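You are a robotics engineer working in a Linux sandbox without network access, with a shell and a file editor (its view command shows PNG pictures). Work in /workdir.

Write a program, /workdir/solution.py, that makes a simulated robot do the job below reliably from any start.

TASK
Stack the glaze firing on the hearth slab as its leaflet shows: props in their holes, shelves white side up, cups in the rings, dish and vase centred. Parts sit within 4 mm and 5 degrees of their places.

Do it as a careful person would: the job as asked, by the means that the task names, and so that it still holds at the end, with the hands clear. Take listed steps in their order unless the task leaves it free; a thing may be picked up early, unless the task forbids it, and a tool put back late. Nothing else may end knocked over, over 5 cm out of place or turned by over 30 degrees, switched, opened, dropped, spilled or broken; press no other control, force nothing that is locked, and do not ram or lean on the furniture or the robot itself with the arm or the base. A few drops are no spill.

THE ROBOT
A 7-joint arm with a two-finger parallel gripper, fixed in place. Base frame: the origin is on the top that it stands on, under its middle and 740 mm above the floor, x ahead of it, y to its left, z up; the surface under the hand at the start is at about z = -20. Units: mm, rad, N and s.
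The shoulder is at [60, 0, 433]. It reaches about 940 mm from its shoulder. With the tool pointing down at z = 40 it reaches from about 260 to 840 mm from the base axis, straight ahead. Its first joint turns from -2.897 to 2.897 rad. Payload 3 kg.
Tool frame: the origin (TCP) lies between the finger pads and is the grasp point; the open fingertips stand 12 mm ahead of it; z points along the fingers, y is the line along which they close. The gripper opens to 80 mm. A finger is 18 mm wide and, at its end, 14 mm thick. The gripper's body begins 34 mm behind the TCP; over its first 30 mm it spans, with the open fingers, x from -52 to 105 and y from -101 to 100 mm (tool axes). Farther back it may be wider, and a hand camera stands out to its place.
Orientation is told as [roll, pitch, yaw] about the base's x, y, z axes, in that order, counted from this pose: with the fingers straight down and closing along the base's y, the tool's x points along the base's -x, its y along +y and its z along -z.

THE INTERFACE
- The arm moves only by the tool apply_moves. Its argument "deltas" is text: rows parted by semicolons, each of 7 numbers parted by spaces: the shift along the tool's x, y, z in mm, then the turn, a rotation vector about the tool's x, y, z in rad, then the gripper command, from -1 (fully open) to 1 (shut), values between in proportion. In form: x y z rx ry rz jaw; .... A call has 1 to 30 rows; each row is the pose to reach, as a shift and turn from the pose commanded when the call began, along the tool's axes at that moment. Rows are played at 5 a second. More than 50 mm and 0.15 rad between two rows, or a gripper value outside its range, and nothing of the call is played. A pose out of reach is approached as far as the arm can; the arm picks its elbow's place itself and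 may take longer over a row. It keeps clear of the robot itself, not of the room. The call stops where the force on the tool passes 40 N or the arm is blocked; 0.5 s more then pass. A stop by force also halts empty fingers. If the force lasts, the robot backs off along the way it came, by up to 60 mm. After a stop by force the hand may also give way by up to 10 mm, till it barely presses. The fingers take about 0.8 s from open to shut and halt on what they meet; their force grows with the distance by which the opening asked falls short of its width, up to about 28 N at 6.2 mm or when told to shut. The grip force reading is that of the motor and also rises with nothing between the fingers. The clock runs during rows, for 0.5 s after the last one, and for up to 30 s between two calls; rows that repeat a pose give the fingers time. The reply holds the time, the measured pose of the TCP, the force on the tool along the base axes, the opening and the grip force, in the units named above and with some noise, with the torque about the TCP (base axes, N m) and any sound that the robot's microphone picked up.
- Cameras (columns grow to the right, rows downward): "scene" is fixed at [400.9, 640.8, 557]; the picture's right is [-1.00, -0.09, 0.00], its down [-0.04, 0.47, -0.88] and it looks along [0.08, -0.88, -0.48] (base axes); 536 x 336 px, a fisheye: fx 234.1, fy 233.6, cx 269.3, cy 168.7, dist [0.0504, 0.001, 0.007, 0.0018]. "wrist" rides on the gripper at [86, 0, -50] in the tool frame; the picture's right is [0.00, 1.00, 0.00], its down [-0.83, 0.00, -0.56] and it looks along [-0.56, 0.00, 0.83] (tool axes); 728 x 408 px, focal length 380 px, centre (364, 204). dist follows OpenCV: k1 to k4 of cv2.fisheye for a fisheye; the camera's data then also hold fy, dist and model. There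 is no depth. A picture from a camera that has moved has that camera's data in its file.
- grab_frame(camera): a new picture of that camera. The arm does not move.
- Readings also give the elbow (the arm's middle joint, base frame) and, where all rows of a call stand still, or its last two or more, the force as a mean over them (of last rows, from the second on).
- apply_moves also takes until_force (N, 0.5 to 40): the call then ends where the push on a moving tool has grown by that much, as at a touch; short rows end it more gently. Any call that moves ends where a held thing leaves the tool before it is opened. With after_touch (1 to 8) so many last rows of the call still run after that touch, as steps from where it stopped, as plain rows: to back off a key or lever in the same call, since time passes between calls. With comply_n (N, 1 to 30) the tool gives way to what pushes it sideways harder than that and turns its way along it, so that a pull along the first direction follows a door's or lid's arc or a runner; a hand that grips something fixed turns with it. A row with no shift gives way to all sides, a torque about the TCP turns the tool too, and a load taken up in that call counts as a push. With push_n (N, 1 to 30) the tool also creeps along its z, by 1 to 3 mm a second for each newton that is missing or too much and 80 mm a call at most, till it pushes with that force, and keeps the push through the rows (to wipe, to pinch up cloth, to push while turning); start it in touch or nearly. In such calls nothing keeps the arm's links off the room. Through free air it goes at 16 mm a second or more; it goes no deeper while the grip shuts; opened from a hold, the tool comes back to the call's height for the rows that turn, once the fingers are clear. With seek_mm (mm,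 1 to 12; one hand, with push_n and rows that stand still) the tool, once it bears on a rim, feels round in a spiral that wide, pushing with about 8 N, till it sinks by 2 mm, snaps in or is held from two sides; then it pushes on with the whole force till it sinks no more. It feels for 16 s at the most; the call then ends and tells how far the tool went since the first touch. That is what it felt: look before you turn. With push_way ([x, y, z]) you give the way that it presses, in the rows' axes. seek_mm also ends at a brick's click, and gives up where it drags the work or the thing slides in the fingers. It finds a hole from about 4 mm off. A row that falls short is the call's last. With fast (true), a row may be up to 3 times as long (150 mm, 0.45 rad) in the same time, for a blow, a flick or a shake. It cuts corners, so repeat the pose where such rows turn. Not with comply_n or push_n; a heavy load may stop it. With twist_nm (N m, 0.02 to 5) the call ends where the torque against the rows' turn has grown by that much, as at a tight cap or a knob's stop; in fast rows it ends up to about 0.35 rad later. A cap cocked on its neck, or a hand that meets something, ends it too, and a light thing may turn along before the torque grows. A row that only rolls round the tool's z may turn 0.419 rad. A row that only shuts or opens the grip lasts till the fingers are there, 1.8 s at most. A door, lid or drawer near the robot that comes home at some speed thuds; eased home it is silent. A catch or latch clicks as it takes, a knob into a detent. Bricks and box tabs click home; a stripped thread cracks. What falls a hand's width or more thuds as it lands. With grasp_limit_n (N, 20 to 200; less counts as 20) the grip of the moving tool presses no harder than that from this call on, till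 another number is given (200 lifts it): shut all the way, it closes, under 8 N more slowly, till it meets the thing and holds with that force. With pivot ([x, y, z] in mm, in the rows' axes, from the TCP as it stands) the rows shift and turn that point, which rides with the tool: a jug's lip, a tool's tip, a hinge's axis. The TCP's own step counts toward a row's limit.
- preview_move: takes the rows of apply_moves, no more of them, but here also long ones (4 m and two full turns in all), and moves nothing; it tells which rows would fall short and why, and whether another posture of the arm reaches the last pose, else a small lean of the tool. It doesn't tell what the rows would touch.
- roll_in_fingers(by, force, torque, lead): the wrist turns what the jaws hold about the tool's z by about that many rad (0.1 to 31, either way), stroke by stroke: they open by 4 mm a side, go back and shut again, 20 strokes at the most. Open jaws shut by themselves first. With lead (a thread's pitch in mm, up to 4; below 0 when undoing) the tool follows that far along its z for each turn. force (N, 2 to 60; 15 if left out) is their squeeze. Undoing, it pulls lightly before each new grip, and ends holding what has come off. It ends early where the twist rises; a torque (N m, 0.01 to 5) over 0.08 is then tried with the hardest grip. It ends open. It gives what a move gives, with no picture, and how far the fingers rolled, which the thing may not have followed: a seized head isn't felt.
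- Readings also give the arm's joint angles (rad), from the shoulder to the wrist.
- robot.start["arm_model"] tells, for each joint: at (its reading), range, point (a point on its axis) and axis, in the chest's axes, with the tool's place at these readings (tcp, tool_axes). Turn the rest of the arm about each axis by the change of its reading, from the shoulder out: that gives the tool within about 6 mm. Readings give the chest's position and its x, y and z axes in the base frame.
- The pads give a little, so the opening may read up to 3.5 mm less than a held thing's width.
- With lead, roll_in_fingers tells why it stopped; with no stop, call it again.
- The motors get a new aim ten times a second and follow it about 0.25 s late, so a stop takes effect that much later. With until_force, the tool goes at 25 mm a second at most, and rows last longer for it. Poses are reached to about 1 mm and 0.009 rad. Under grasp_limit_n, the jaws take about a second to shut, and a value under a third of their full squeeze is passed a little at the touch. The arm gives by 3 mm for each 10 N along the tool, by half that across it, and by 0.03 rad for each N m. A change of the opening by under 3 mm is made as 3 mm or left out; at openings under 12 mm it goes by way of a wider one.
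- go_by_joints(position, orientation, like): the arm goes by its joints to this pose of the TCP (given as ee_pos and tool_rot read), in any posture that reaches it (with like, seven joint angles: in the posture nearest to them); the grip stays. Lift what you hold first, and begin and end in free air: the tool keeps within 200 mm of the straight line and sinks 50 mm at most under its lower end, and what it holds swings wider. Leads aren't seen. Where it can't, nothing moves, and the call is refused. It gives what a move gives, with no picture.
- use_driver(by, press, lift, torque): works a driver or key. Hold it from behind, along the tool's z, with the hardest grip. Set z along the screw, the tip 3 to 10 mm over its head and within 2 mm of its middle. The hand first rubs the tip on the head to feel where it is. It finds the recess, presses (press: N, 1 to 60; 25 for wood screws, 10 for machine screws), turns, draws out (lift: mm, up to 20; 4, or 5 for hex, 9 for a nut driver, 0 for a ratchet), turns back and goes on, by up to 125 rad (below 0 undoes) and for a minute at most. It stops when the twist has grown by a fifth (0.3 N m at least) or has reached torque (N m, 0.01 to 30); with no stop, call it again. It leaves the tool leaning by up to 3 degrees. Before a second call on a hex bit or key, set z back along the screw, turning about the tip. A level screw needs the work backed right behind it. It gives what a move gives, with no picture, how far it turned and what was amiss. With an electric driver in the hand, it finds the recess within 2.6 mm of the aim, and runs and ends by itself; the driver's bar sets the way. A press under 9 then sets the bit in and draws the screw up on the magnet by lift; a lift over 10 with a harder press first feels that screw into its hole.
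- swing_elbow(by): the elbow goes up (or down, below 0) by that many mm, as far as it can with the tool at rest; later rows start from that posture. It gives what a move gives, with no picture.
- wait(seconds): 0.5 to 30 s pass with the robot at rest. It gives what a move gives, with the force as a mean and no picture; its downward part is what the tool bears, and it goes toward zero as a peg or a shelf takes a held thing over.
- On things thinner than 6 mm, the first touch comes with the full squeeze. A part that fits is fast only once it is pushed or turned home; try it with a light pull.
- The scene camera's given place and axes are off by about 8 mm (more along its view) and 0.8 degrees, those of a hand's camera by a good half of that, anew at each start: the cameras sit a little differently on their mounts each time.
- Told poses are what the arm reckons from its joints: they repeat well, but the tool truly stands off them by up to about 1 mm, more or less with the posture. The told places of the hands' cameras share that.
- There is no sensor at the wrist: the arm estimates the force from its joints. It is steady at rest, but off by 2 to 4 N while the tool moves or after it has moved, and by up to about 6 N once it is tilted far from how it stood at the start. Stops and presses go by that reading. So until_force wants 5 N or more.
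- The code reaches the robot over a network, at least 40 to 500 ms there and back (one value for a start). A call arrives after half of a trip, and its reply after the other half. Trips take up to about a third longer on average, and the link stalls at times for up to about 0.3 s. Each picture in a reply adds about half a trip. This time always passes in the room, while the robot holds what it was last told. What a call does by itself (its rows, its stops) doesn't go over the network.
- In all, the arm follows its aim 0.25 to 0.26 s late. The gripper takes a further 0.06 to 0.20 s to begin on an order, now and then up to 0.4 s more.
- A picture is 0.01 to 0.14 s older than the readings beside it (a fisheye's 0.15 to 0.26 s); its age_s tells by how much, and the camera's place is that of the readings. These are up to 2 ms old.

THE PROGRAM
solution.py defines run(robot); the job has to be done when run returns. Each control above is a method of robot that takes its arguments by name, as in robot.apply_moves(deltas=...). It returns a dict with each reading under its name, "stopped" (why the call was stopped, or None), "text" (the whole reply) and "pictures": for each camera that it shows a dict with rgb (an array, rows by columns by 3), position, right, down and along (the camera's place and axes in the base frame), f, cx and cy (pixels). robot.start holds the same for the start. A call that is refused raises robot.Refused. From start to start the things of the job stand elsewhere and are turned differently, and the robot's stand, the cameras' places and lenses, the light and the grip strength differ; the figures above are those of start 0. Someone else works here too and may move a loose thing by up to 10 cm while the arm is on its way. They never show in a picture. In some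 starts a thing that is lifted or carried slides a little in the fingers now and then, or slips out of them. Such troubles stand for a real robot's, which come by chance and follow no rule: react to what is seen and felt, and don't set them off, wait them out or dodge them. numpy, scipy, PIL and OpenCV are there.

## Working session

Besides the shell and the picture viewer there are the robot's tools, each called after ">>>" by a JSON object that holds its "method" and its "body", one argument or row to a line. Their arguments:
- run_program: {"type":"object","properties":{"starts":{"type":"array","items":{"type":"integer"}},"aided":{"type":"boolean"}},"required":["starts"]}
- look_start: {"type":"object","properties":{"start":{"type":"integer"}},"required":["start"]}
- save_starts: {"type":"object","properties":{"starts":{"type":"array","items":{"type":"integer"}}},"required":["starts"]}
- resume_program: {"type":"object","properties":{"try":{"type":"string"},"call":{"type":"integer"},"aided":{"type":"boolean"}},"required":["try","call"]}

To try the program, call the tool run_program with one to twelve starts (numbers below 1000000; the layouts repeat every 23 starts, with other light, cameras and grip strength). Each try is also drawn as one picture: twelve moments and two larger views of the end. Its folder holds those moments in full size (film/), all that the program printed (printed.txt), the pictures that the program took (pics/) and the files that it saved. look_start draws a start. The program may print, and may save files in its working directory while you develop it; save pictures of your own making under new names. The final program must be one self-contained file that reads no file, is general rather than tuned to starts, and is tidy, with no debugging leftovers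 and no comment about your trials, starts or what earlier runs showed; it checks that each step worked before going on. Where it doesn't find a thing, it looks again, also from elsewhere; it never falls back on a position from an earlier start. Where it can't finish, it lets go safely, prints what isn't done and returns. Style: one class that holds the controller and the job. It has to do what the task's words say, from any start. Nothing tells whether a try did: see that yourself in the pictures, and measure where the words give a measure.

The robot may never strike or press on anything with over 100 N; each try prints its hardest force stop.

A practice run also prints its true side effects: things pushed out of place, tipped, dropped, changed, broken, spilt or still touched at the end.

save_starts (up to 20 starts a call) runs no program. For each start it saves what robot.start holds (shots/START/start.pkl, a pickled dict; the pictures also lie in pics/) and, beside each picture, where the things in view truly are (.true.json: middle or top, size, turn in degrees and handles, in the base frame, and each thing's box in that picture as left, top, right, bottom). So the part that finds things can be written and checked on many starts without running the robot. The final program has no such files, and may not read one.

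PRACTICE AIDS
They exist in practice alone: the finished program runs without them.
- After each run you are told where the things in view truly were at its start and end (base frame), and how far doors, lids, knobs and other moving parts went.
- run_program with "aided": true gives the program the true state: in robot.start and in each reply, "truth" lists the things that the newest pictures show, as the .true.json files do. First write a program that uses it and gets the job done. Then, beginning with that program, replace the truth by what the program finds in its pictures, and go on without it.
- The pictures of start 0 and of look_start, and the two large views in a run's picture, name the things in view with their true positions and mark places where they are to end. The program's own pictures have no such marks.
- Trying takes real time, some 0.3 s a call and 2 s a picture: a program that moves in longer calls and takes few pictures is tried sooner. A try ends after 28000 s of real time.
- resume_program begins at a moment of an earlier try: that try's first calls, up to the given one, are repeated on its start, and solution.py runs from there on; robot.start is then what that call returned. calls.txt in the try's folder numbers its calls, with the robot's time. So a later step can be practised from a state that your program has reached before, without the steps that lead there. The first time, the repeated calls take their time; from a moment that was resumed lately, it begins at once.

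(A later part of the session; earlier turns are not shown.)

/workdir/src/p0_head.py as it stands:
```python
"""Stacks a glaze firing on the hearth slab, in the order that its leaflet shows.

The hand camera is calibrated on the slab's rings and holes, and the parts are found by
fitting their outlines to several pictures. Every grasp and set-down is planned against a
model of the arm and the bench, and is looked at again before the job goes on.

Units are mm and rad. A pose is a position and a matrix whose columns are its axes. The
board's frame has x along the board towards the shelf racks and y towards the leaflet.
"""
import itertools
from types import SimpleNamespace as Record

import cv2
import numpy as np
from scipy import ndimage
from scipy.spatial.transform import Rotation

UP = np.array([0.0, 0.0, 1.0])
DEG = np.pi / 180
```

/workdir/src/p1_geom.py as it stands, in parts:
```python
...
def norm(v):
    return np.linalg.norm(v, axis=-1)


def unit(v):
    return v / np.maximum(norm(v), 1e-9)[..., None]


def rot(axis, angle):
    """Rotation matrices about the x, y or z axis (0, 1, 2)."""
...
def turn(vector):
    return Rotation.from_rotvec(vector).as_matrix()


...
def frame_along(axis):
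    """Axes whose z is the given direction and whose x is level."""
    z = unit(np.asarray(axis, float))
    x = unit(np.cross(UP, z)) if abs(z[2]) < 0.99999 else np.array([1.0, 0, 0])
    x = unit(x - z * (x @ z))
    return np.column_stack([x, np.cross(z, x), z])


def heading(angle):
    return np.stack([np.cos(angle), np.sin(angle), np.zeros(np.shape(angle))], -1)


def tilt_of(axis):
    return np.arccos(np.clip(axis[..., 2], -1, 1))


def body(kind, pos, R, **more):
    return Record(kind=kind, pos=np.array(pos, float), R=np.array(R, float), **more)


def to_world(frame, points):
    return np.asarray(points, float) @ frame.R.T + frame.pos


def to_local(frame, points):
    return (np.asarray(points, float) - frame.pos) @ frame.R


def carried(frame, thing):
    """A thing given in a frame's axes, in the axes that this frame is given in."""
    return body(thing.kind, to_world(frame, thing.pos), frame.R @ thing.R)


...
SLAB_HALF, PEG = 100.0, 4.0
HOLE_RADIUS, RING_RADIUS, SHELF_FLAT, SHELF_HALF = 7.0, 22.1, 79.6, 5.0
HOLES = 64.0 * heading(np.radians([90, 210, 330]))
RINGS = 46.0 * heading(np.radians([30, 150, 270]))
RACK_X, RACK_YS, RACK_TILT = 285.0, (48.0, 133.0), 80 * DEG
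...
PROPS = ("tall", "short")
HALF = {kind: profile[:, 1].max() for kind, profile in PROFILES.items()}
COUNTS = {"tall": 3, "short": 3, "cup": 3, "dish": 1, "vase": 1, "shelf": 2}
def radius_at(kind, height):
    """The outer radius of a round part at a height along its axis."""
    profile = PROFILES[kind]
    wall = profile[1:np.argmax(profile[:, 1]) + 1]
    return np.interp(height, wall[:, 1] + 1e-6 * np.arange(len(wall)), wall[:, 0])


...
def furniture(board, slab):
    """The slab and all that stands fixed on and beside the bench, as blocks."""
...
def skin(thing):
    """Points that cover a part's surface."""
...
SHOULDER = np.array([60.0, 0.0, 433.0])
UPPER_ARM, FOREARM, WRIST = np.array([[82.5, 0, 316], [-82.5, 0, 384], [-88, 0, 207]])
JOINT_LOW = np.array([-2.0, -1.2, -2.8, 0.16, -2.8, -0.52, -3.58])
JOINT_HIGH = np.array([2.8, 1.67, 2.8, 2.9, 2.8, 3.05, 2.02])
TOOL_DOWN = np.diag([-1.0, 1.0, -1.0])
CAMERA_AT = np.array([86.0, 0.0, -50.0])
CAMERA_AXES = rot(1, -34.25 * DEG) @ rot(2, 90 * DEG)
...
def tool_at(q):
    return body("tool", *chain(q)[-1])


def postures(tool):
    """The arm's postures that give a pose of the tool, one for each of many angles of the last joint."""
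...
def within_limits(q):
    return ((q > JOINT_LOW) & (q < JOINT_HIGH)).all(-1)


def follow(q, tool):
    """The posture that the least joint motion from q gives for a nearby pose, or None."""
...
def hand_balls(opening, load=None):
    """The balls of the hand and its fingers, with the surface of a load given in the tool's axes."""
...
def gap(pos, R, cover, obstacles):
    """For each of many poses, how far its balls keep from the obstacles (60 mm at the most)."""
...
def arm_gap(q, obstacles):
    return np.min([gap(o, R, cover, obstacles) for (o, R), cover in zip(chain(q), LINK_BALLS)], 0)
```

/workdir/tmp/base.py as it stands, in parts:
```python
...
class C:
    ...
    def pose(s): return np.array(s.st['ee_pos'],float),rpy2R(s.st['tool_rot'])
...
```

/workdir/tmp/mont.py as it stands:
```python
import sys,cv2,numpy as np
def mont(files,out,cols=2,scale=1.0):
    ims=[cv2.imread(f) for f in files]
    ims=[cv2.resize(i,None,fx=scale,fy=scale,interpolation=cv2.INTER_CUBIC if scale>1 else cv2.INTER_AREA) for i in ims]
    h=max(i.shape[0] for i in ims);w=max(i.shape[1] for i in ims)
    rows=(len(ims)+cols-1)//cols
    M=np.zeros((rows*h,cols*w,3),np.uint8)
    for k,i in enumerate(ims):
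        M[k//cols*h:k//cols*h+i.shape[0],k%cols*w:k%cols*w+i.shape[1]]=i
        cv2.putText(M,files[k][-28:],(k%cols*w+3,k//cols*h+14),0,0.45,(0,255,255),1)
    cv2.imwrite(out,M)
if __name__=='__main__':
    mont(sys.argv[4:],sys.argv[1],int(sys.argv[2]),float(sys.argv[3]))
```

```bash
cd /workdir; cat tmp/base.py; cat tmp/cal.py; cat tmp/lay.py; cat tmp/t7.py
```

```text
import numpy as np, cv2, pickle, json
from scipy.spatial.transform import Rotation as Rot
R0=np.diag([-1.,1,-1])
def rpy2R(r): return Rot.from_euler('xyz',r).as_matrix()@R0
def R2rpy(R): return Rot.from_matrix(R@R0).as_euler('xyz')
def Rz(a): return Rot.from_rotvec([0,0,a]).as_matrix()
CAMP=np.array([86.,0,-50]); CAMR=np.array([[0,1,0],[-.8265,0,-.5628],[-.5628,0,.8265]]).T
def look_pose(cam,target,up=(0,0,1)):
    a=np.array(target,float)-cam;a/=np.linalg.norm(a)
    r=np.cross(a,up);r/=np.linalg.norm(r);d=np.cross(a,r)
    Rc=np.c_[r,d,a];R=Rc@CAMR.T
    R=Rot.from_matrix(R).as_matrix()
    return np.array(cam)-R@CAMP,R
class C:
    def __init__(s,robot):
        s.r=robot;s.st=robot.start;s.jaw=-1;s.n=0
    def pose(s): return np.array(s.st['ee_pos'],float),rpy2R(s.st['tool_rot'])
    def go(s,p,R,**k):
        try:
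            s.st=s.r.go_by_joints(position=[float(x) for x in p],orientation=[float(x) for x in R2rpy(R)],**k)
            print('go',np.round(p),s.st['text'].replace('\n',' | ')[:400]);return True
        except s.r.Refused as e:
            print('refused',np.round(p),e);return False
    def move(s,p,R=None,jaw=None,step=40,ang=.12,hold=0,quiet=False,**k):
        p0,Rc=s.pose()
        if R is None:R=Rc
        if jaw is not None:s.jaw=jaw
        d=Rc.T@(np.array(p)-p0);w=Rot.from_matrix(Rc.T@R).as_rotvec()
        n=int(max(1,np.ceil(np.linalg.norm(d)/step),np.ceil(np.linalg.norm(w)/ang)))
        rows=[np.r_[d*(i+1)/n,w*(i+1)/n,s.jaw] for i in range(n)]
        rows+=[rows[-1]]*hold
        s.st=s.r.apply_moves(deltas=';'.join(' '.join('%.4f'%x for x in r) for r in rows),**k)
        if not quiet: print('mv',np.round(p,1),s.st['text'].replace('\n',' | ')[:420], list(s.st.get('pictures',{})))
        return s.st
    def snap(s,name=None):
        o=s.r.grab_frame(camera='wrist')
        if name: pickle.dump({k:v for k,v in o.items()},open(name+'.pkl','wb'))
        return o
import sys;sys.path.insert(0,'tmp')
from base import *;from kin import *
import glob
from scipy.optimize import least_squares
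CAMR=Rot.from_matrix(CAMR).as_matrix()
def load(f):
    d=pickle.load(open(f,'rb'));w=d['pic'];Rc=Rot.from_matrix(np.array([w['right'],w['down'],w['along']]).T).as_matrix()
    R=Rc@CAMR.T;p=w['position']-R@CAMP
    return dict(rgb=w['rgb'],R=R,p=p,off=p-d['st']['ee_pos'],name=f,dR=Rot.from_matrix(R.T@rpy2R(d['st']['tool_rot'])).as_rotvec(),g=cv2.GaussianBlur(w['rgb'].astype(np.float32).mean(2),(0,0),.6))
def cam(v,m): return v['p']+v['R']@(CAMP+m[:3]),v['R']@CAMR@Rot.from_rotvec(m[3:6]).as_matrix(),380.4+m[6]
def proj(c,P):
    X=(P-c[0])@c[1];return X[:,:2]/X[:,2:]*c[2]+[363.5,203.5]
def slabpts(x):
    a=np.linspace(0,2*np.pi,40,endpoint=False);P=[];T=[];K=[]
    for k in range(3):
        for off,R,r,kind in((-90,x[4],x[5],0),(90,x[6],x[7],1)):
            b=np.radians(off+120*k);P.append(np.c_[R*np.cos(b)+r*np.cos(a),R*np.sin(b)+r*np.sin(a)]);T.append(np.c_[np.cos(a),np.sin(a)]);K+=[kind]*40
    for k in range(4):
        n=np.array([np.cos(k*np.pi/2),np.sin(k*np.pi/2)]);t=np.array([-n[1],n[0]]);s=np.linspace(-90,90,25)
        P.append(n*x[8]+s[:,None]*t);T.append(np.tile(n,(25,1)));K+=[2]*25
    R=rot(2,x[3]);P=np.c_[np.vstack(P),np.zeros(len(K))]@R.T+x[:3];N=np.c_[np.vstack(T),np.zeros(len(K))]@R.T
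    return P,N,np.array(K)
if __name__=='__main__':
    V=[load(f) for f in sorted(glob.glob('runs/009_start1/c*.pkl'))]
    off=np.mean([v['off'] for v in V],0);print(off,np.std([v['off'] for v in V],0),np.mean([v['dR'] for v in V],0),np.std([v['dR'] for v in V],0))
    for v in V: v['p']=v['p']-off
    y=np.r_[np.zeros(7),534,322,17,np.radians(135),46,22,64,7,100]
    for w in(14,10,6,3,2,2):
        obs=[]
        for v in V:
            P,N,K=slabpts(y[7:]);c=cam(v,y);u=proj(c,P);t=proj(c,P+np.cross([0,0,.1],N))-u;t/=np.linalg.norm(t,axis=1)[:,None];n=np.c_[t[:,1],-t[:,0]]
            n*=np.sign((n*(proj(c,P+N*.1)-u)).sum(1))[:,None]
            s=np.arange(-w-2,w+2.01,.25);G=u[:,None]+s[None,:,None]*n[:,None]
            I=cv2.remap(v['g'],G[...,0].astype('f4'),G[...,1].astype('f4'),cv2.INTER_CUBIC)
            ridge=(np.minimum(I[:,:-16],I[:,16:])-I[:,8:-8])*.2+(I[:,:-16]+I[:,16:]-2*I[:,8:-8])*.4;gr=I[:,10:-6]-I[:,6:-10]
            S=np.where((K==0)[:,None],ridge,np.where((K==1)[:,None],gr,-gr));j=S.argmax(1);d=s[8:-8][j]
            ok=(S.max(1)>8)&(u[:,0]>5)&(u[:,0]<722)&(u[:,1]>5)&(u[:,1]<340)
            obs.append((ok,u+d[:,None]*n,n,K))
        def res(y):
            P,N,K=slabpts(y[7:]);return np.concatenate([((proj(cam(v,y),P)-o[1])*o[2]).sum(1)[o[0]] for v,o in zip(V,obs)])
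        r=least_squares(res,y,loss='cauchy',f_scale=max(w/6,.4),x_scale=[1,1,1,.003,.003,.003,1,1,1,1,.01,1,1,1,1,1]);y=r.x
        print(w,np.round(y,3),np.median(np.abs(r.fun)))
    for v,o in zip(V,obs):
        def res1(d):
            P,N,K=slabpts(y[7:]+np.r_[d,np.zeros(5)]);return ((proj(cam(v,y),P)-o[1])*o[2]).sum(1)[o[0]]
        r=least_squares(res1,np.zeros(4),loss='cauchy',f_scale=.4,x_scale=[1,1,1,.01]);print(v['name'],np.round(r.x,3),np.median(np.abs(r.fun)).round(2))
    pickle.dump((y,off),open('tmp/cal1.pkl','wb'))
import json,numpy as np,pickle,cv2
U=np.array([-1,1,0])/2**.5;V=np.array([1,1,0])/2**.5
def things(s):
    T={}
    for c in('scene','wrist'):
        for t in json.load(open(f'shots/{s}/pics/000_{c}.true.json'))['things']:
            T[(t['name'],tuple(t['centre']))]=t
    return list(T.values())
if __name__=='__main__':
  M=np.full((6*290,4*480,3),255,np.uint8)
  for s in range(23):
    T=things(s);sh=sorted([t['centre'] for t in T if t['name']=='kiln shelf'])[0]
    slab=np.array(sh)+[292,-111,0]
    ox,oy=(s%4)*480+240,(s//4)*290+125
    P=lambda u,v:(int(ox+u*.45),int(oy+v*.45))
    cv2.rectangle(M,P(-400,-155),P(400,165),(0,150,200));cv2.rectangle(M,P(-100,-100),P(100,100),(0,0,0));cv2.rectangle(M,P(165,50),P(380,160),(0,60,160))
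    cv2.putText(M,'%d u%.0f v%.0f'%(s,slab@U,slab@V),(ox-230,oy-105),0,.5,(0,0,0))
    for t in T:
        c=np.array(t['centre'])-slab;u,v=c@U,c@V;n=t['name']
        col={'tall':(0,0,0),'shor':(130,130,130)}.get(n[:4]) or {'cup':(255,100,0),'dish':(0,180,0),'vase':(200,0,255)}.get(n.split()[-1])
        if n=='kiln shelf': cv2.line(M,P(u-92,v),P(u+92,v),(0,100,200),3)
        elif col:
            r=t['size'][0]/2
            if t['tilt']>5:
                a=np.radians(t['yaw']-90);d=np.array([np.cos(a),np.sin(a),0])*t['size'][2]/2*np.sin(np.radians(t['tilt']))
                cv2.line(M,P(u-d@U,v-d@V),P(u+d@U,v+d@V),col,int(r*.7));cv2.circle(M,P(u+d@U,v+d@V),3,(0,0,255),-1)
            else: cv2.circle(M,P(u,v),int(r*.45),col,-1)
            D=np.linalg.norm(np.array(t['centre'])-[60,0,433])
            cv2.putText(M,'%d'%D+('/%d'%t['tilt'] if t['tilt'] and t['tilt']!=90 else ''),P(u+15,v+35),0,.35,(0,0,255) if D>880 else (0,0,0))
        else:
            if n not in('hearth slab','kiln board') : print(s,n,round(u),round(v),t['yaw'],end='; ')
  cv2.imwrite('tmp/lay.png',M)
exec(open('src/p0_head.py').read()+open('src/p1_geom.py').read())
print(CAMERA_AXES.round(4))
U=np.array([-1,1,0])/2**.5;V=np.array([1,1,0])/2**.5
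for u,v in[(-200,560),(-150,610),(-250,610),(-50,610),(50,610),(-200,610),(-100,660),(-200,660)]:
    board=body('f',u*U+v*V,rot(2,135*DEG));slab=body('f',board.pos+[0,0,17],board.R)
    W0=furniture(board,slab)+[body('tall',to_world(slab,h+[0,0,35]),np.eye(3)) for h in HOLES]+[body('cup',to_world(slab,h+[0,0,20]),np.eye(3)) for h in RINGS]
    sh=carried(board,body('shelf',[285,133,71],rot(0,80*DEG)@rot(2,-90*DEG)))
    for lvl,z in((1,75),(2,130)):
      W=W0+([sh] if lvl==1 else [body('shelf',to_world(slab,[0,0,75]),slab.R)]+[body('short',to_world(slab,h+[0,0,102.5]),np.eye(3)) for h in HOLES])
      line=''
      for phi in(0,15,30,45,120,135,150,165,180):
        res=None
        for t in range(0,36,2):
          for sgn in(1,-1):
            d=heading(phi*DEG);rho=92*np.cos((phi%60-30)*DEG)-22
            far=(HOLES@d).min();ax=np.cross(d,UP);Rt=turn(ax*t*DEG);piv=d*far+[0,0,z-5]
            p=piv+Rt@(d*rho+[0,0,z]-piv)+[0,0,13.5*np.sin(t*DEG)]
            Rz_=-d;y=sgn*UP;R=Rt@np.column_stack([np.cross(y,Rz_),y,Rz_])
            T=carried(slab,body('tool',p,R))
            g=gap(T.pos,T.R,hand_balls(18),W)
            if g<3: continue
            Q=postures(T)
            if len(Q) and arm_gap(Q,W).max()>8: res=(t,sgn);break
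          if res:break
        line+=' %d:%s'%(phi,res)
      print(u,v,lvl,line)
```

View /workdir/tmp/lay.png

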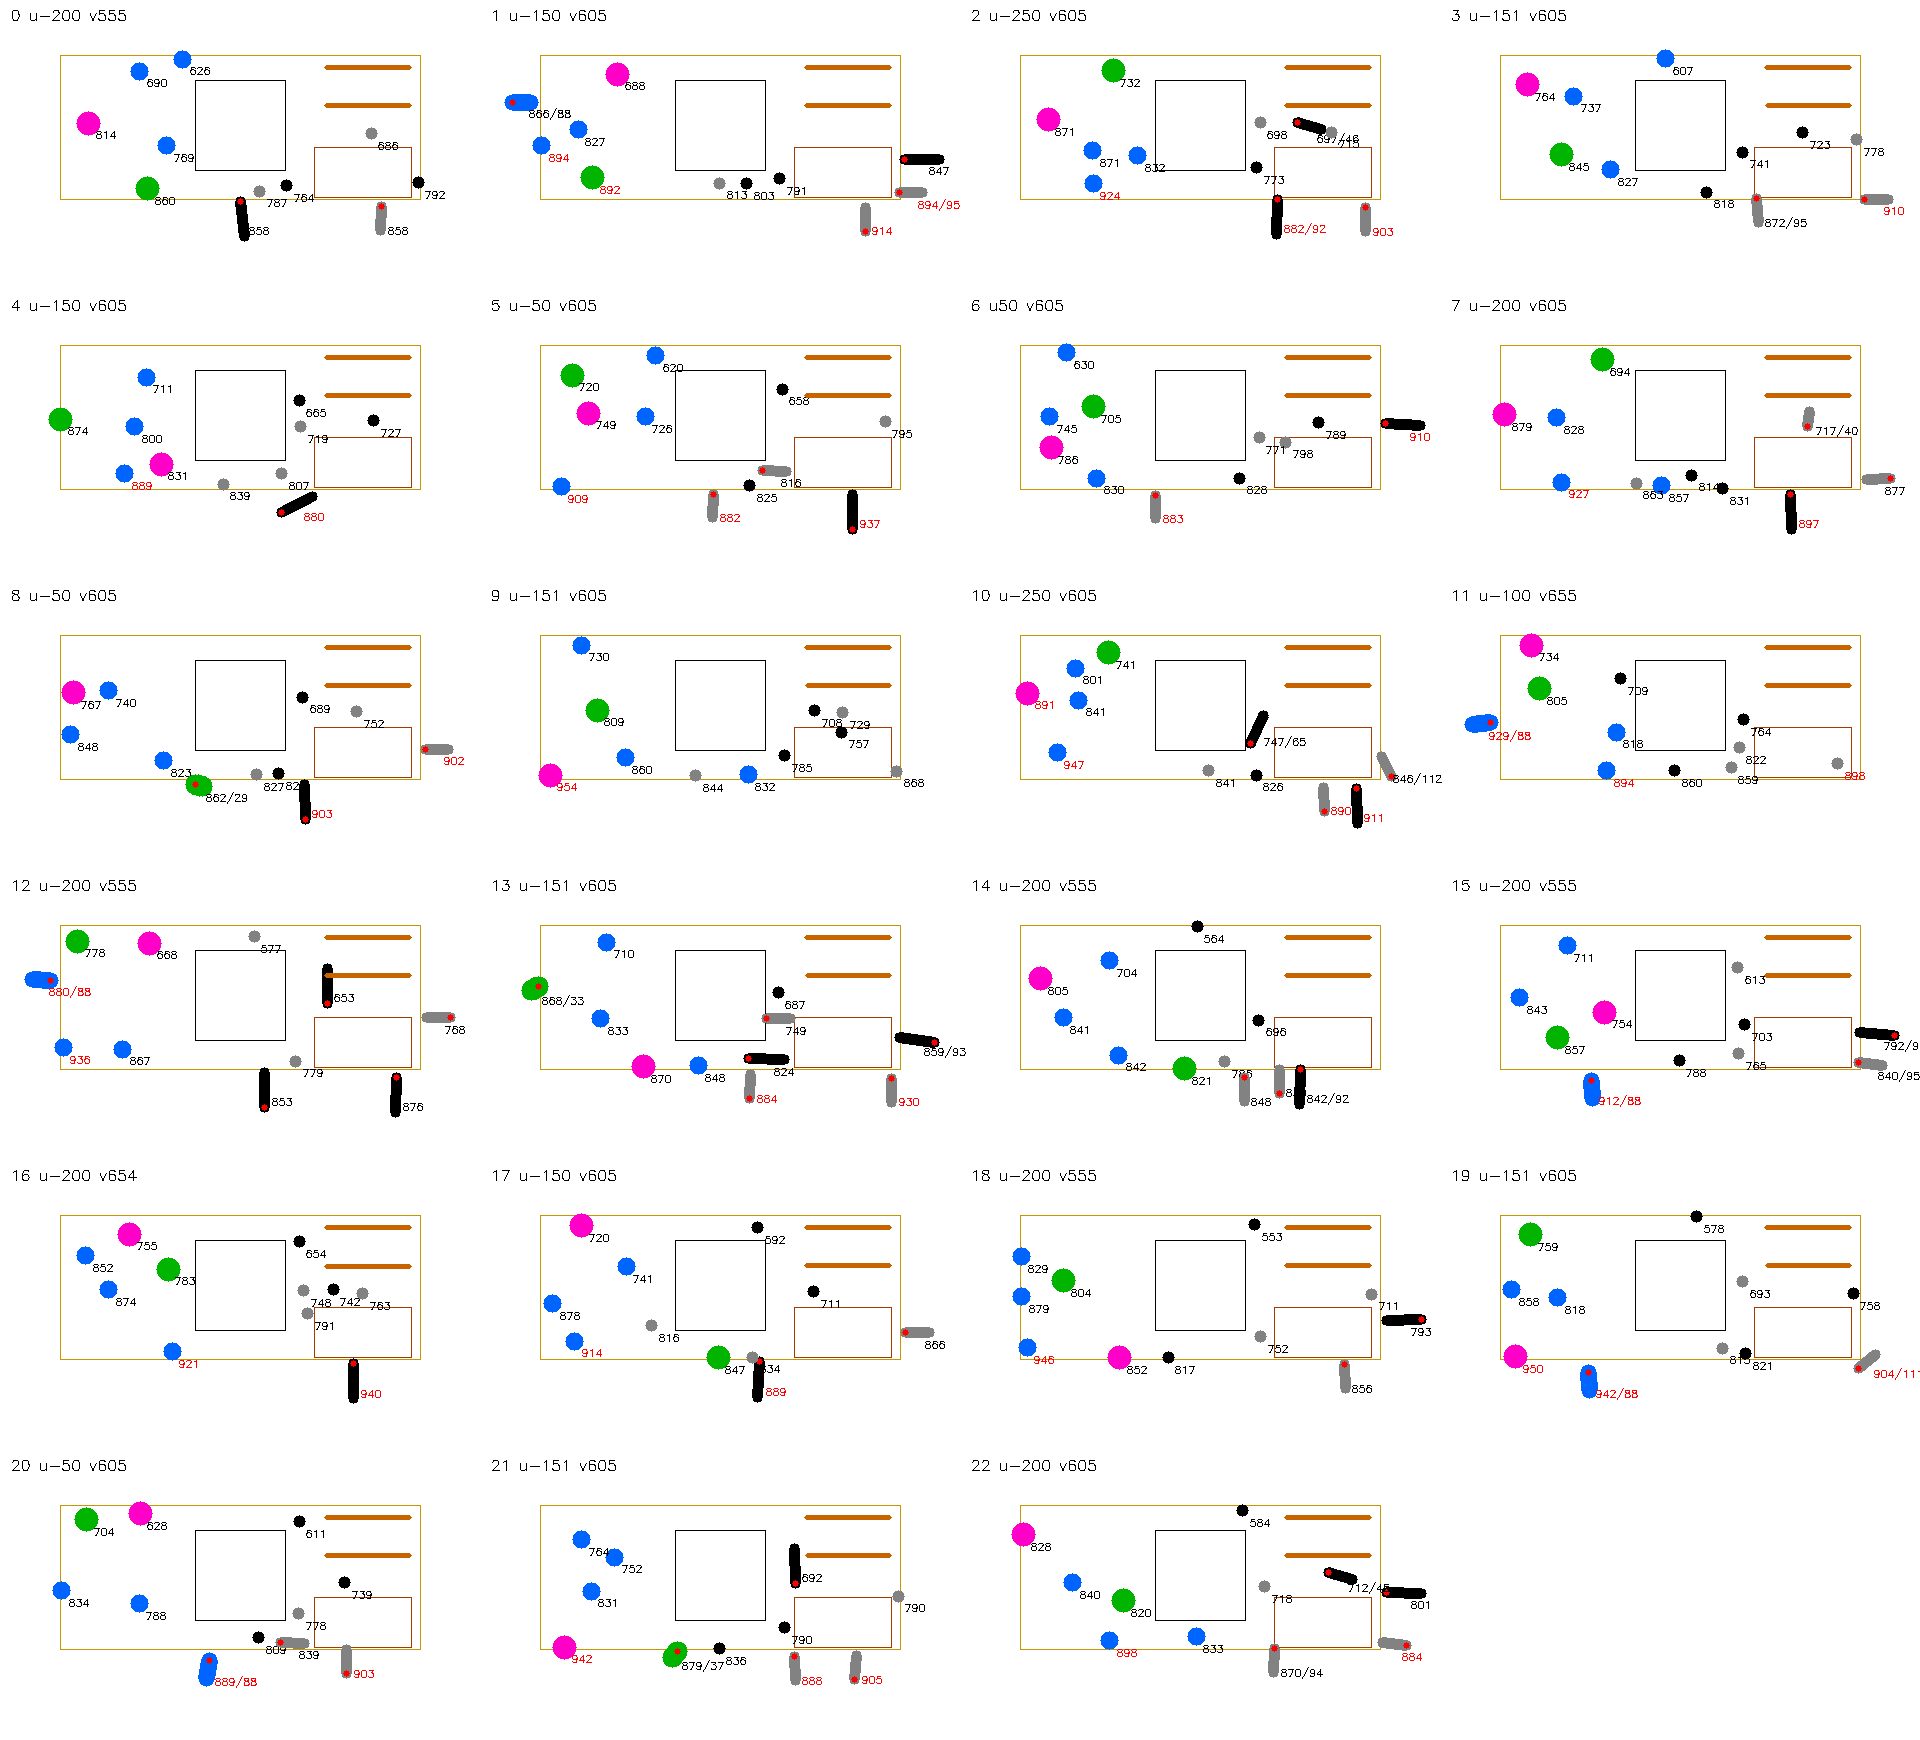

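```bash
cd /workdir; cat solution.py | tail -90; ls runs/008_start1 runs/009_start1; python3 tmp/mont.py tmp/m1.png 3 0.7 shots/{0,2,3,4,5,6,7,8,9}/pics/000_wrist.png
```

```text
HAND=np.array(grid([-12,12],np.linspace(-83,83,7),[-54,-80],21)+grid([0],[0],[-110,-140],46)+[(0,-70,-122,32)]+[(94,0,-62,24),(70,0,-78,12),(50,0,-88,12)]+grid([-36],[0],[-58,-75],22)+grid([0],[-48,48],[3,-12,-26],14),float)
def spheres(q):
    F=chain(q);P=[];r=[]
    for (o,R),S in zip(F,LINKS+[HAND]):
        P.append(o[...,None,:]+S[:,:3]@np.swapaxes(R,-1,-2));r.append(S[:,3])
    return np.concatenate(P,-2),np.concatenate(r)
def box(lo,hi,R=np.eye(3),o=np.zeros(3)):
    lo,hi=np.array(lo,float),np.array(hi,float);return (R,o+R@((lo+hi)/2),(hi-lo)/2)
def sdf(P,b):
    d=np.abs((P-b[1])@b[0])-b[2]
    return np.linalg.norm(np.maximum(d,0),axis=-1)+np.minimum(d.max(-1),0)
def world(truth_slab,things):
    R=rot(2,np.radians(135));o=np.r_[truth_slab[:2],0]
    W=[box([-900,-240,-200],[1200,900,-20],R,o),box([-400,-165,-20],[400,155,-8],R,o),box([-100,-100,-8],[100,100,17],R,o),
       box([-440,0,0],[440,200,310],R@rot(0,np.radians(-30)),o+R@[0,178,-20]),box([190,20,0],[380,150,155],R,o),box([-900,-300,-20],[-510,900,450],R,o),box([490,30,-20],[900,400,160],R,o),box([490,-230,-20],[900,30,10],R,o)]
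    W[3]=box([-440,0,0],[440,20,310],R@rot(0,np.radians(-30)),o+R@[0,178,-20])
    for t in things:
        if 'prop' in t['name'] or 'glazed' in t['name']:
            r=t['size'][0]/2 if t['tilt']<5 else 40
            W.append(box([t['centre'][0]-r,t['centre'][1]-r,-20],[t['centre'][0]+r,t['centre'][1]+r,t['foot_top_z'][1]]))
    return W
def clear(q,W):
    P,r=spheres(q);return np.min([(sdf(P,b)-r).min(-1) for b in W],0)
class S(C):
    def q(s): return np.array(s.st['joint angles'])
    def best(s,p,R,ref,m=12):
        Q=ik_all(p,R)
        if not len(Q): return None
        Q=Q[(clear(Q,s.W)>m)&(np.abs(Q[:,0])<2)&(Q[:,1]>-.8)]
        if not len(Q): return None
        return Q[np.argmin(((Q-ref)**2).sum(1)+2*Q[:,2]**2)]
    def free(s,a,b,m=10): return clear(np.linspace(a,b,30),s.W).min()>m
    def goq(s,q):
        p,R=fk(q)
        try: s.st=s.r.go_by_joints(position=p.tolist(),orientation=R2rpy(R).tolist(),like=q.tolist())
        except s.r.Refused as e: print('REFUSED',np.round(s.q(),2),np.round(q,2),np.round(p),e);return False
        print('goq',s.st['t'],np.round(s.q()-q,2),np.round(s.pose()[0]-p,1),s.st['stopped']);return True
    def reach(s,p,R):
        g=s.best(p,R,s.q())
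        if g is None: print('no ik',p);return False
        a=s.q();rng=np.random.default_rng(0)
        vias=[[]]+[[(a+g)/2+np.array([0,-k,0,0,0,0,0])+(rng.normal(0,.2,7) if k>.5 else 0)] for k in np.linspace(.1,1,60)]
        for v in vias:
            P=[a]+v+[g]
            if all(((x>LOW)&(x<HIGH)).all() for x in v) and all(s.free(x,y) for x,y in zip(P,P[1:])):
                for x,y in zip(P,P[1:]):
                    n=int(np.ceil(np.abs(x-y).max()/1.0))
                    for k in range(n):
                        if not s.goq(x+(y-x)*(k+1)/n): return False
                return True
        print('no path',p);return False
    def shot(s,name):
        s.st=s.r.wait(seconds=.5);o=s.r.grab_frame(camera='wrist')
        pickle.dump(dict(pic=o['pictures']['wrist'],st={k:v for k,v in s.st.items()},truth=o.get('truth')),open(name+'.pkl','wb'))
    def view(s,T,el,az,dist,name,roll=0):
        T=np.array(T,float);az=np.radians(az);el=np.radians(el);Z=np.array([0,0,1.])
        h=np.array([np.cos(az),np.sin(az),0])
        p,R=look_pose(T+dist*(-h*np.cos(el)+Z*np.sin(el)),T,up=h*np.sin(el)+Z*np.cos(el))
        if s.reach(p,R): s.shot(name);return True
    def view2(s,T,el,az,dist,name,N=1500):
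        T=np.array(T,float);az=np.radians(az);el=np.radians(el);rng=np.random.default_rng(1)
        a0=np.array([np.cos(az)*np.cos(el),np.sin(az)*np.cos(el),-np.sin(el)]);C=[]
        for i in range(N):
            a=a0+rng.normal(0,.25,3);a/=np.linalg.norm(a);d=dist*np.exp(rng.normal(0,.2))
            up=rng.normal(size=3);r=np.cross(a,up);r/=np.linalg.norm(r)
            off=np.array([rng.uniform(-.2,.3),rng.uniform(-.4,.4),0])
            Rc=np.c_[r,np.cross(a,r),a]@Rot.from_rotvec(-off).as_matrix()
            R=Rot.from_matrix(Rc@CAMR.T).as_matrix();p=T-a*d-R@CAMP
            C.append((np.linalg.norm(a-a0)*3+np.log(d/dist)*1.5+np.linalg.norm(off)*.5+(1+R[2,2])*.5,p,R))
        C.sort(key=lambda c:c[0])
        for k,p,R in C:
            if s.best(p,R,s.q()) is not None and s.reach(p,R): s.shot(name);return True
        print('no view',name)
def run(robot):
    c=S(robot)
    c.W=world(np.array([534,322.]),robot.start['truth'])
    T=np.array([534,322,17.])
    def tv(yaw,lean,laz,dist,name):
        R=Rot.from_rotvec(np.radians(lean)*np.array([np.sin(np.radians(laz)),-np.cos(np.radians(laz)),0])).as_matrix()@Rz(np.radians(yaw))@R0
        Rc=R@CAMR;a=Rc[:,2]-.1*Rc[:,1]
        if c.reach(T-a*dist-R@CAMP,R): c.shot(name)
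    tv(-45,0,0,270,'c0');tv(-90,25,45,260,'c1');tv(-135,30,45,260,'c2');tv(0,0,0,260,'c3');tv(45,0,0,260,'c4');tv(45,20,225,230,'c5');tv(90,0,0,260,'c6');tv(135,0,0,260,'c7');tv(135,30,0,260,'c8');tv(180,20,30,260,'c9');tv(200,35,30,380,'c10')
    c.view2([454,698,-7],45,45,170,'d0')
    c.view2([270,693,-7],88,45,200,'d1')
    c.view2([340,728,-7],88,45,200,'d2')
    c.view2([270,693,-7],55,-45,170,'d3')
    c.view2([585,456,-8],35,-45,160,'d4')
    c.view2([272,463,70],60,135,330,'d5')
    c.view2([272,463,70],60,225,330,'d6')
    c.view2([350,130,120],40,135,420,'d7')
runs/008_start1:
b0.pkl
b1.pkl
b10.pkl
b11.pkl
b2.pkl
b2b.pkl
b3.pkl
b4.pkl
b5.pkl
b6.pkl
b7.pkl
b8.pkl
b9.pkl
calls.txt
film
film.png
pics
printed.txt
solution.py

runs/009_start1:
c0.pkl
c1.pkl
c10.pkl
c2.pkl
c3.pkl
c4.pkl
c5.pkl
c6.pkl
c7.pkl
c8.pkl
c9.pkl
calls.txt
d0.pkl
d1.pkl
d2.pkl
d3.pkl
d4.pkl
d5.pkl
d6.pkl
d7.pkl
film
film.png
pics
printed.txt
solution.py
```

View /workdir/tmp/m1.png

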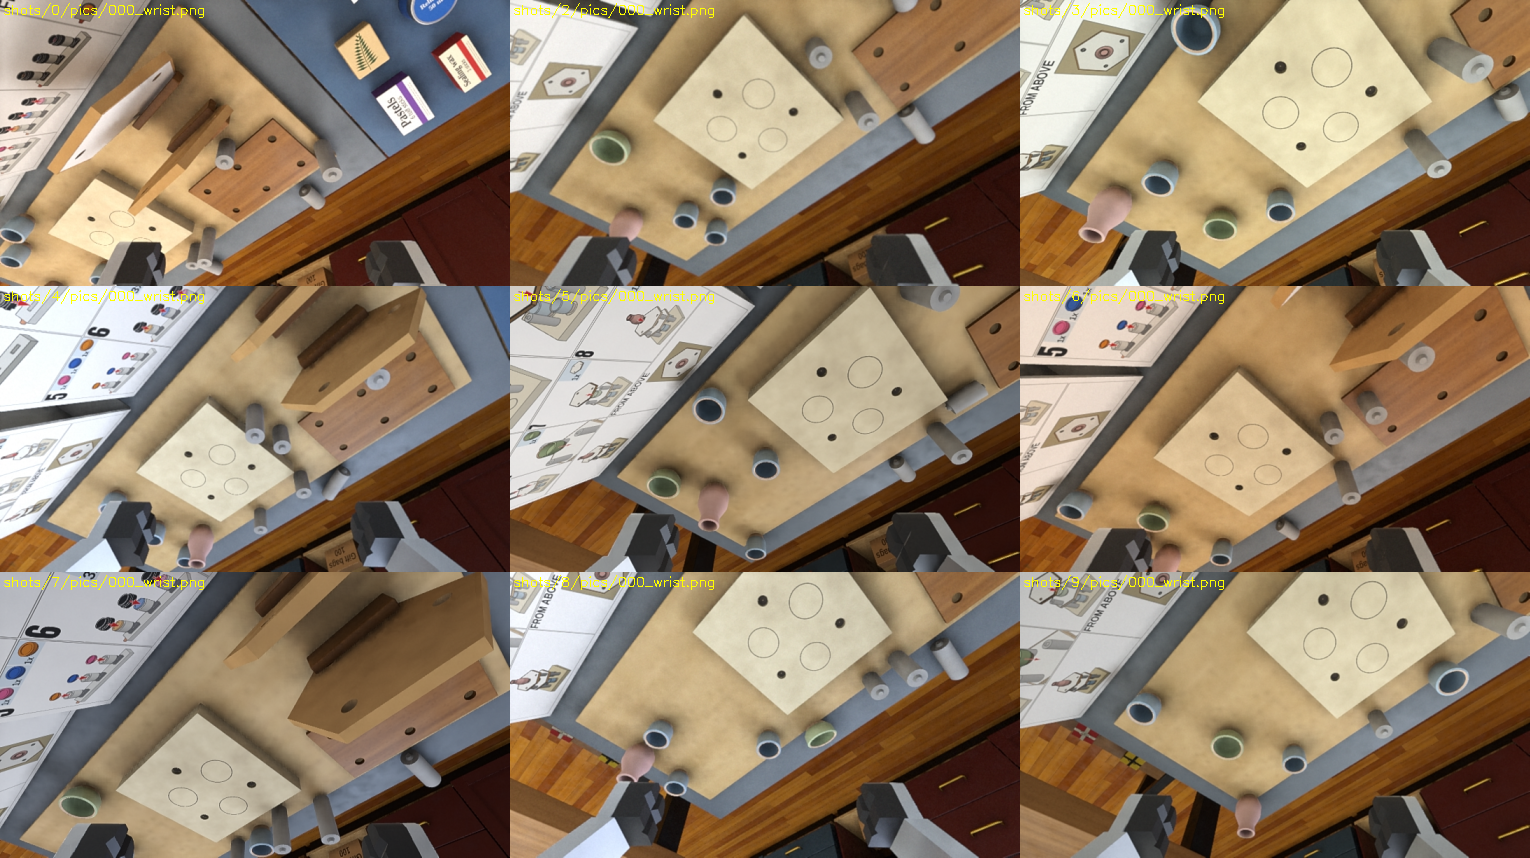

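```bash
cd /workdir; cat > src/p3_plan.py <<'EOF'

# ---------------------------------------------------------------- grasps and ways

GRIP_DEPTHS = {"tall": (14, 22, 32), "short": (13, 20), "cup": (5, 10, 16), "dish": (6, 10), "vase": (7, 50)}
SLACK, STAND_OFF = 13.0, 70.0


def shifted(pose, by):
    return body(pose.kind, pose.pos + by, pose.R)


def backed(tool, by):
    return shifted(tool, -by * tool.R[..., 2])


def inverse(pose, kind):
    return body(kind, -pose.pos @ pose.R, pose.R.T)


def gripping(point, along, closing, short_by=0.0):
    return body("tool", point - short_by * along, np.column_stack([np.cross(closing, along), closing, along]))


@functools.lru_cache(None)
def grips(kind):
    """The ways to hold a part, best first: the tool in the part's axes, the width held and a cost."""
    found = []
    if kind == "shelf":
        for angle, side in itertools.product(np.radians([135, 150, 165, 180]), (1, -1)):
            edge = SHELF_FLAT / np.cos((angle + 30 * DEG) % (60 * DEG) - 30 * DEG)
            tool = gripping((edge - 22) * heading(angle), -heading(angle), side * UP)
            found.append(Record(tool=tool, width=2 * SHELF_HALF, cost=2 * abs(angle - 165 * DEG)))
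        return sorted(found, key=lambda grip: grip.cost)
    part = body(kind, np.zeros(3), np.eye(3))
    pad = np.array([(x, 0, z) for x in np.linspace(-9, 9, 7) for z in np.linspace(-9, 12, 15)])
    for depth, lean, short_by, side in itertools.product(
            GRIP_DEPTHS[kind], np.radians(np.arange(0, 141, 10)), (0, 4, 7), (1, -1)):
        along = -np.array([np.sin(lean), 0, np.cos(lean)])
        tool = gripping((HALF[kind] - depth) * UP, along, np.array([0.0, side, 0]), short_by)
        x, _, z = to_world(tool, pad).T
        width = 2 * np.sqrt(np.max((radius_at(kind, z) ** 2 - x ** 2) * (z < HALF[kind])))
        ways = backed(tool, np.linspace(0, 40, 6)[:, None])
        if gap(ways.pos, ways.R, hand_balls(width + SLACK), [part]).min() > 3:
            spare = depth - short_by * np.cos(lean) - PEG * (kind in PROPS)
            cost = 0.8 * lean + 0.02 * short_by ** 2 * np.sin(lean) + 0.12 * max(8 - spare, 0) + 0.01 * short_by
            if spare > -1:
                found.append(Record(tool=tool, width=width, cost=cost))
    return sorted(found, key=lambda grip: grip.cost)


def turned_copies(thing, both_ends=False):
    """The poses in which a part looks the same."""
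    turns = rot(2, np.arange(0, 360, 120 if thing.kind == "shelf" else 10) * DEG)
    if both_ends and thing.kind in PROPS:
        turns = np.concatenate([turns, rot(0, np.pi) @ turns])
    return body(thing.kind, np.tile(thing.pos, (len(turns), 1)), thing.R @ turns)


def tools_on(copies, grip):
    return body("tool", copies.pos + copies.R @ grip.tool.pos, copies.R @ grip.tool.R)


def tipped_shelves(goal, grip):
    """A shelf's poses with its far hole on the peg and the held side raised, as the wide hand needs."""
    copies, poses, tips = turned_copies(goal), [], np.radians([3, 5, 7, 9, 11, 14])
    for R, tip in itertools.product(copies.R, tips):
        near = unit(R @ grip.tool.pos)
        pivot = min(to_world(goal, HOLES - SHELF_HALF * UP), key=lambda hole: hole @ near) - 13.5 * near
        tipping = turn(np.cross(near, UP) * tip)
        poses.append((pivot + tipping @ (goal.pos - pivot), tipping @ R))
    return body("shelf", *zip(*poses)), np.tile(tips, 3)


def way_out(part, obstacles):
    """The shift that lifts a part off its place, as nearly straight up as its neighbours allow."""
    if part.kind == "shelf":
        normal = part.R[:, 2]
        return 70 * unit(UP - normal * normal[2]) if abs(normal[2]) < 0.7 else 45 * UP
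    ways = np.vstack([UP] + [unit(UP + k * heading(np.arange(12) * 30 * DEG)) for k in (0.4, 1.0)])
    steps = np.array([10, 25, 40, 55])[:, None, None]
    gaps = gap(steps * ways, np.eye(3), np.pad(skin(part), ((0, 0), (0, 1))), obstacles)
    return 55 * ways[np.argmax(np.minimum(gaps / [[4], [8], [10], [10]], 1).min(0) + 1.2 * ways[:, 2])]


def crowding(tools, width, opening, lift, obstacles):
    """A cost for how near the hand comes to things as it backs off open or lifts shut; inf at a touch."""
    back = backed(tools, np.array([0, 15, 32, 50, STAND_OFF])[:, None, None])
    up = shifted(tools, np.array([0.3, 0.65, 1])[:, None, None] * lift)
    cost = 0
    for fixed, least, ample in ((True, 2.0, 6.0), (False, 2.0, 11.0)):
        things = [thing for thing in obstacles if (thing.kind == "block") == fixed]
        room = np.minimum(gap(back.pos, tools.R, hand_balls(opening), things).min(0),
                          gap(up.pos, tools.R, hand_balls(width), things).min(0))
        cost = cost + np.where(room < least, np.inf, 3 * (np.maximum(ample - room, 0) / (ample - least)) ** 2)
    return cost


def strain(q):
    """A cost for postures near a joint's end, at full stretch or with the elbow far aside."""
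    room = np.minimum(q - JOINT_LOW, JOINT_HIGH - q)
    return ((np.maximum(0.3 - room, 0) ** 2).sum(-1) * 12 + 8 * np.maximum(0.95 - q[..., 3], 0) ** 2
            + 0.5 * q[..., 2] ** 2 + 3 * np.maximum(0.3 - q[..., 1], 0) * np.abs(q[..., 2]))


def ranked_postures(tool, near, obstacles):
    """The postures for a pose that keep the arm clear, and their costs, best first."""
    q = postures(tool)
    q = q[q[:, 3] > STRETCHED]
    if not len(q):
        return q, np.zeros(0)
    room = arm_gap(q, obstacles)
    cost = strain(q) + 0.2 * norm(q - near) + 2 * (np.maximum(30 - room, 0) / 24) ** 2
    order = [i for i in np.argsort(cost) if room[i] > 6]
    return q[order], cost[order]


def best_stand(copies, grip, opening, lift, costs, near, obstacles, limit):
    """The cheapest way for the hand to be at one of a part's poses, with its postures there."""
    tools = tools_on(copies, grip)
    flange = norm(tools.pos - WRIST[2] * tools.R[..., 2] - SHOULDER)
    chosen = np.flatnonzero((tools.R[:, 2, 2] < 0.1) & (flange < 806) & (costs < limit))
    if not len(chosen):
        return None
    tools = body("tool", tools.pos[chosen], tools.R[chosen])
    costs = costs[chosen] + crowding(tools, grip.width, opening, lift, obstacles)
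    if copies.kind != "shelf":
        costs = costs + 0.6 * tilt_of(-tools.R[..., 2]) ** 2
    best = None
    for i in np.argsort(costs):
        if costs[i] >= limit:
            break
        tool = body("tool", tools.pos[i], tools.R[i])
        for q, cost in list(zip(*ranked_postures(tool, near, obstacles)))[:12:4]:
            if costs[i] + cost >= limit:
                break
            ends = [follow(q, backed(tool, STAND_OFF)), follow(q, shifted(tool, lift))]
            if all(end is not None for end in ends) and arm_gap(np.array(ends), obstacles).min() > 6:
                limit = costs[i] + cost
                best = Record(tool=tool, q=q, q_back=ends[0], q_up=ends[1], lift=lift, opening=opening,
                              cost=limit, part=body(copies.kind, copies.pos[chosen[i]], copies.R[chosen[i]]))
    return best


def plan_take(part, grip, lift, near, obstacles, limit=np.inf):
    copies = turned_copies(part, both_ends=True)
    if part.kind == "shelf":
        obstacles = [thing for thing in obstacles if thing.kind != "block" or thing.name != "rack"]
    return best_stand(copies, grip, grip.width + SLACK, lift, np.zeros(len(copies.R)), near, obstacles, limit)


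def plan_put(goal, grip, near, obstacles, limit=np.inf):
    if goal.kind == "shelf":
        copies, tips = tipped_shelves(goal, grip)
        return best_stand(copies, grip, 46.0, 35 * UP, 14 * tips, near, obstacles, limit)
    copies = turned_copies(goal)
    return best_stand(copies, grip, grip.width + 10, 45 * UP, np.zeros(len(copies.R)), near, obstacles, limit)


def plan_move(part, goal, near, obstacles, limit=np.inf):
    """The cheapest grip with which a part can be both taken and set at a goal, or None."""
    lift, best = way_out(part, obstacles), None
    for grip in grips(part.kind):
        if grip.cost >= limit:
            break
        take = plan_take(part, grip, lift, near, obstacles, limit - grip.cost)
        put = take and plan_put(goal, grip, take.q, obstacles, limit - grip.cost - take.cost)
        if put:
            best = Record(part=part, goal=goal, grip=grip, take=take, put=put, cost=grip.cost + take.cost + put.cost)
            limit = best.cost - 0.15
    return best


def route(start, goal, cover, obstacles, ceiling):
    """Postures that lead by straight joint motions to a goal, soon rising over the ceiling; or None."""
    ends = np.array([start, goal])
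    end_tools = tool_at(ends)

    def rooms(q, tools):
        return np.array([gap(tools.pos, tools.R, cover, obstacles), arm_gap(q, obstacles),
                         gap(tools.pos, tools.R, cover, [ceiling])])

    def clear(a, b, ease):
        q = np.linspace(a, b, int(np.abs(a - b).max() / 0.035) + 3)
        tools = tool_at(q)
        way = np.minimum(norm(tools.pos[:, None] - end_tools.pos), 300 * norm(q[:, None] - ends) - 3)
        wanted = (end_rooms[:, None] - 2 + np.array([0.12, 0.05, 0.3])[:, None, None] * way * ease).min(2)
        return (rooms(q, tools) > np.minimum(wanted, np.array([[28], [16], [10]]) * ease)).all()

    end_rooms = rooms(ends, end_tools)
    end_rooms -= 0.2 * np.abs(end_rooms)
    if clear(start, goal, 1.0):
        return [goal]
    random = np.random.default_rng(0)
    for attempt in range(400):
        spread = 0.004 * max(attempt - 16, 0)
        shares = np.array([[0.5]] if attempt % 2 == 0 else [[0.08], [0.92]])
        vias = start + shares * (goal - start) + random.normal(0, min(spread, 0.5), (len(shares), 7))
        vias[:, 1] -= 0.07 * (attempt % 16 // 2 + 1)
        way = [start, *vias, goal]
        if within_limits(vias).all() and all(clear(a, b, 1 - attempt / 500) for a, b in zip(way, way[1:])):
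            return way[1:]
    return None


def viewpoints(target, direction, reach, wide, near, cover, obstacles):
    """Postures from which the camera sees a target about as asked, best first.

    The camera is to look along a direction from so far off, with the picture's long side
    along the direction `wide` if one is given.
    """
    random, count = np.random.default_rng(1), 2500
    spread = random.uniform(0.2, 1, (count, 1))
    ray = unit(unit(np.array(direction, float)) + random.normal(0, 0.3, (count, 3)) * spread)
    far = reach * np.exp(random.normal(0, 0.2, (count, 1)) * spread)
    side = random.normal(size=(count, 3))
    if wide is not None:
        side = 0.4 * spread * side + np.outer(random.choice([-1, 1], count), wide)
    down = unit(np.cross(ray, side))
    aside = random.normal(0, 0.12, (count, 3)) * spread * [1, 1.5, 0]
    R = np.stack([np.cross(down, ray), down, ray], -1) @ turn(aside - [0.06, 0, 0]) @ CAMERA_AXES.T
    pos = target - far * ray - R @ CAMERA_AT
    costs = (4 * norm(ray - unit(np.array(direction, float))) + 3 * np.abs(np.log(far[:, 0] / reach))
             + 2 * norm(aside) + 0.5 * (1 + R[:, 2, 2]))
    if wide is not None:
        costs += 2 * np.abs(down @ wide)
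    costs[(norm(pos - WRIST[2] * R[..., 2] - SHOULDER) > 795) | (gap(pos, R, cover, obstacles) < 25)] = np.inf
    found = []
    for i in np.argsort(costs)[:np.isfinite(costs).sum()]:
        q, cost = ranked_postures(body("tool", pos[i], R[i]), near, obstacles)
        if len(q):
            found.append((costs[i] + 0.6 * cost[0] + 0.15 * norm(q[0] - near), q[0]))
        if len(found) >= 25:
            break
    return [q for _, q in sorted(found, key=lambda entry: entry[0])]
EOF
python3 - <<'EOF'
import re
p='/workdir/src/p0_head.py';s=open(p).read()
s=s.replace("import itertools\n","import functools\nimport itertools\n");open(p,'w').write(s)
p='/workdir/src/p1_geom.py';s=open(p).read()
s=s.replace("TOOL_DOWN = ","STRETCHED = 0.56\nTOOL_DOWN = ");open(p,'w').write(s)
EOF
cat > tmp/world.py <<'EOF'
import sys,json,time,pickle,glob;sys.path.insert(0,'/workdir/tmp')
import os
exec(''.join(open('/workdir/src/'+f).read() for f in('p0_head.py','p1_geom.py','p2_vision.py','p3_plan.py') if os.path.exists('/workdir/src/'+f)))
np.set_printoptions(precision=2,suppress=True,linewidth=170)
from lay import things
def kind_of(t):
    n=t['name']
    if n=='kiln shelf': return 'shelf'
    if 'prop' in n: return n.split()[0]
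    if 'glazed' in n: return n.split()[-1]
def part_of(t,board=None):
    k=kind_of(t);a=np.radians(t['yaw']-90);tl=np.radians(t['tilt'])
    R=frame_along(heading(a)*np.sin(tl)+UP*np.cos(tl))
    if k=='shelf': R=board.R@rot(0,80*DEG)@rot(2,-90*DEG)
    return body(k,t['centre'],R)
def layout(s):
    T=things(s);sh=np.array(sorted([t['centre'] for t in T if t['name']=='kiln shelf'])[0])
    Rb=rot(2,135*DEG);c=sh-Rb@[285,133,0];c[2]=0
    c=Rb@(np.round(Rb.T@c/10)*10)
    board=body('f',c,Rb);slab=body('slab',c+[0,0,17],Rb)
    P=[]
    for t in T:
        if kind_of(t) and kind_of(t)!='shelf':
            p=part_of(t,board)
            if not any(norm(p.pos-o.pos)<3 for o in P):P.append(p)
    P+=[carried(board,body('shelf',[285,y,71.3],rot(0,80*DEG)@rot(2,-90*DEG))) for y in RACK_YS]
    return board,slab,P
def goals(slab):
    G=[('tall',h+35*UP) for h in HOLES]+[('cup',h+20*UP) for h in RINGS]+[('shelf',75*UP)]+[('short',h+102.5*UP) for h in HOLES]+[('dish',95*UP),('shelf',130*UP),('vase',176*UP)]
    return [carried(slab,body(k,p,np.eye(3))) for k,p in G]
EOF
cat > tmp/t8.py <<'EOF'
from world import *
for k in COUNTS: print(k,len(grips(k)),end='; ')
print()
for s in map(int,sys.argv[1:]):
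    board,slab,P=layout(s);F=furniture(board,slab);placed=[];q=np.array([1.295,.155,.028,2.257,0,.731,1.326]);t0=time.time()
    print('== start',s,len(P),to_local(board,[0,0,0]))
    for g in goals(slab):
        best=None;C=[p for p in P if p.kind==g.kind]
        if not C: placed.append(g);continue
        for p in C:
            pl=plan_move(p,g,q,F+placed+[o for o in P if o is not p],best.cost if best else np.inf)
            if pl: best=pl
        if best:
            p=best.part;gt=best.grip.tool
            if best.cost>6: print('  ',g.kind,to_local(board,p.pos).round(),'tilt %.0f'%(tilt_of(p.R[:,2])/DEG),'lean %.0f'%(tilt_of(-gt.R[:,2])/DEG),'costs %.1f %.1f %.1f'%(best.grip.cost,best.take.cost,best.put.cost),best.take.q,'tip %.0f'%(tilt_of(best.put.part.R[:,2])/DEG))
            q=best.put.q
        else:
            p=C[0];O=F+placed+[o for o in P if o is not p];L=way_out(p,O)
            tk=[(round(tilt_of(-gr.tool.R[:,2])/DEG)) for gr in grips(p.kind) if plan_take(p,gr,L,q,O)]
            tk2=[(round(tilt_of(-gr.tool.R[:,2])/DEG)) for gr in grips(p.kind) if plan_take(p,gr,L,q,F)] if not tk else ''
            print('  FAIL',g.kind,to_local(board,p.pos).round(),'tilt %.0f'%(tilt_of(p.R[:,2])/DEG),'takes',sorted(set(tk)),'alone',sorted(set(tk2)))
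        P=[o for o in P if o is not p];placed.append(g)
    print('  time %.0f'%(time.time()-t0),flush=True)
EOF
OMP_NUM_THREADS=1 timeout 550 python3 tmp/t8.py 0 1
```

```text
tall 252; short 178; cup 256; dish 178; vase 124; shelf 8; 
== start 0 13 [200. 560.   0.]
   tall [   5. -204.   -7.] tilt 90 lean 80 costs 2.2 1.2 5.3 [ 0.48  1.23  0.1   1.32 -0.07  0.43 -0.32] tip 0
  time 43
== start 1 13 [150. 610.   0.]
   tall [449. -71.  -7.] tilt 90 lean 70 costs 2.0 1.0 3.2 [ 1.53  1.27 -0.43  1.3   1.19  0.75 -1.89] tip 0
  FAIL cup [-441.   56.    0.] tilt 88 takes [90, 100, 110, 120, 130] alone []
  time 29
```

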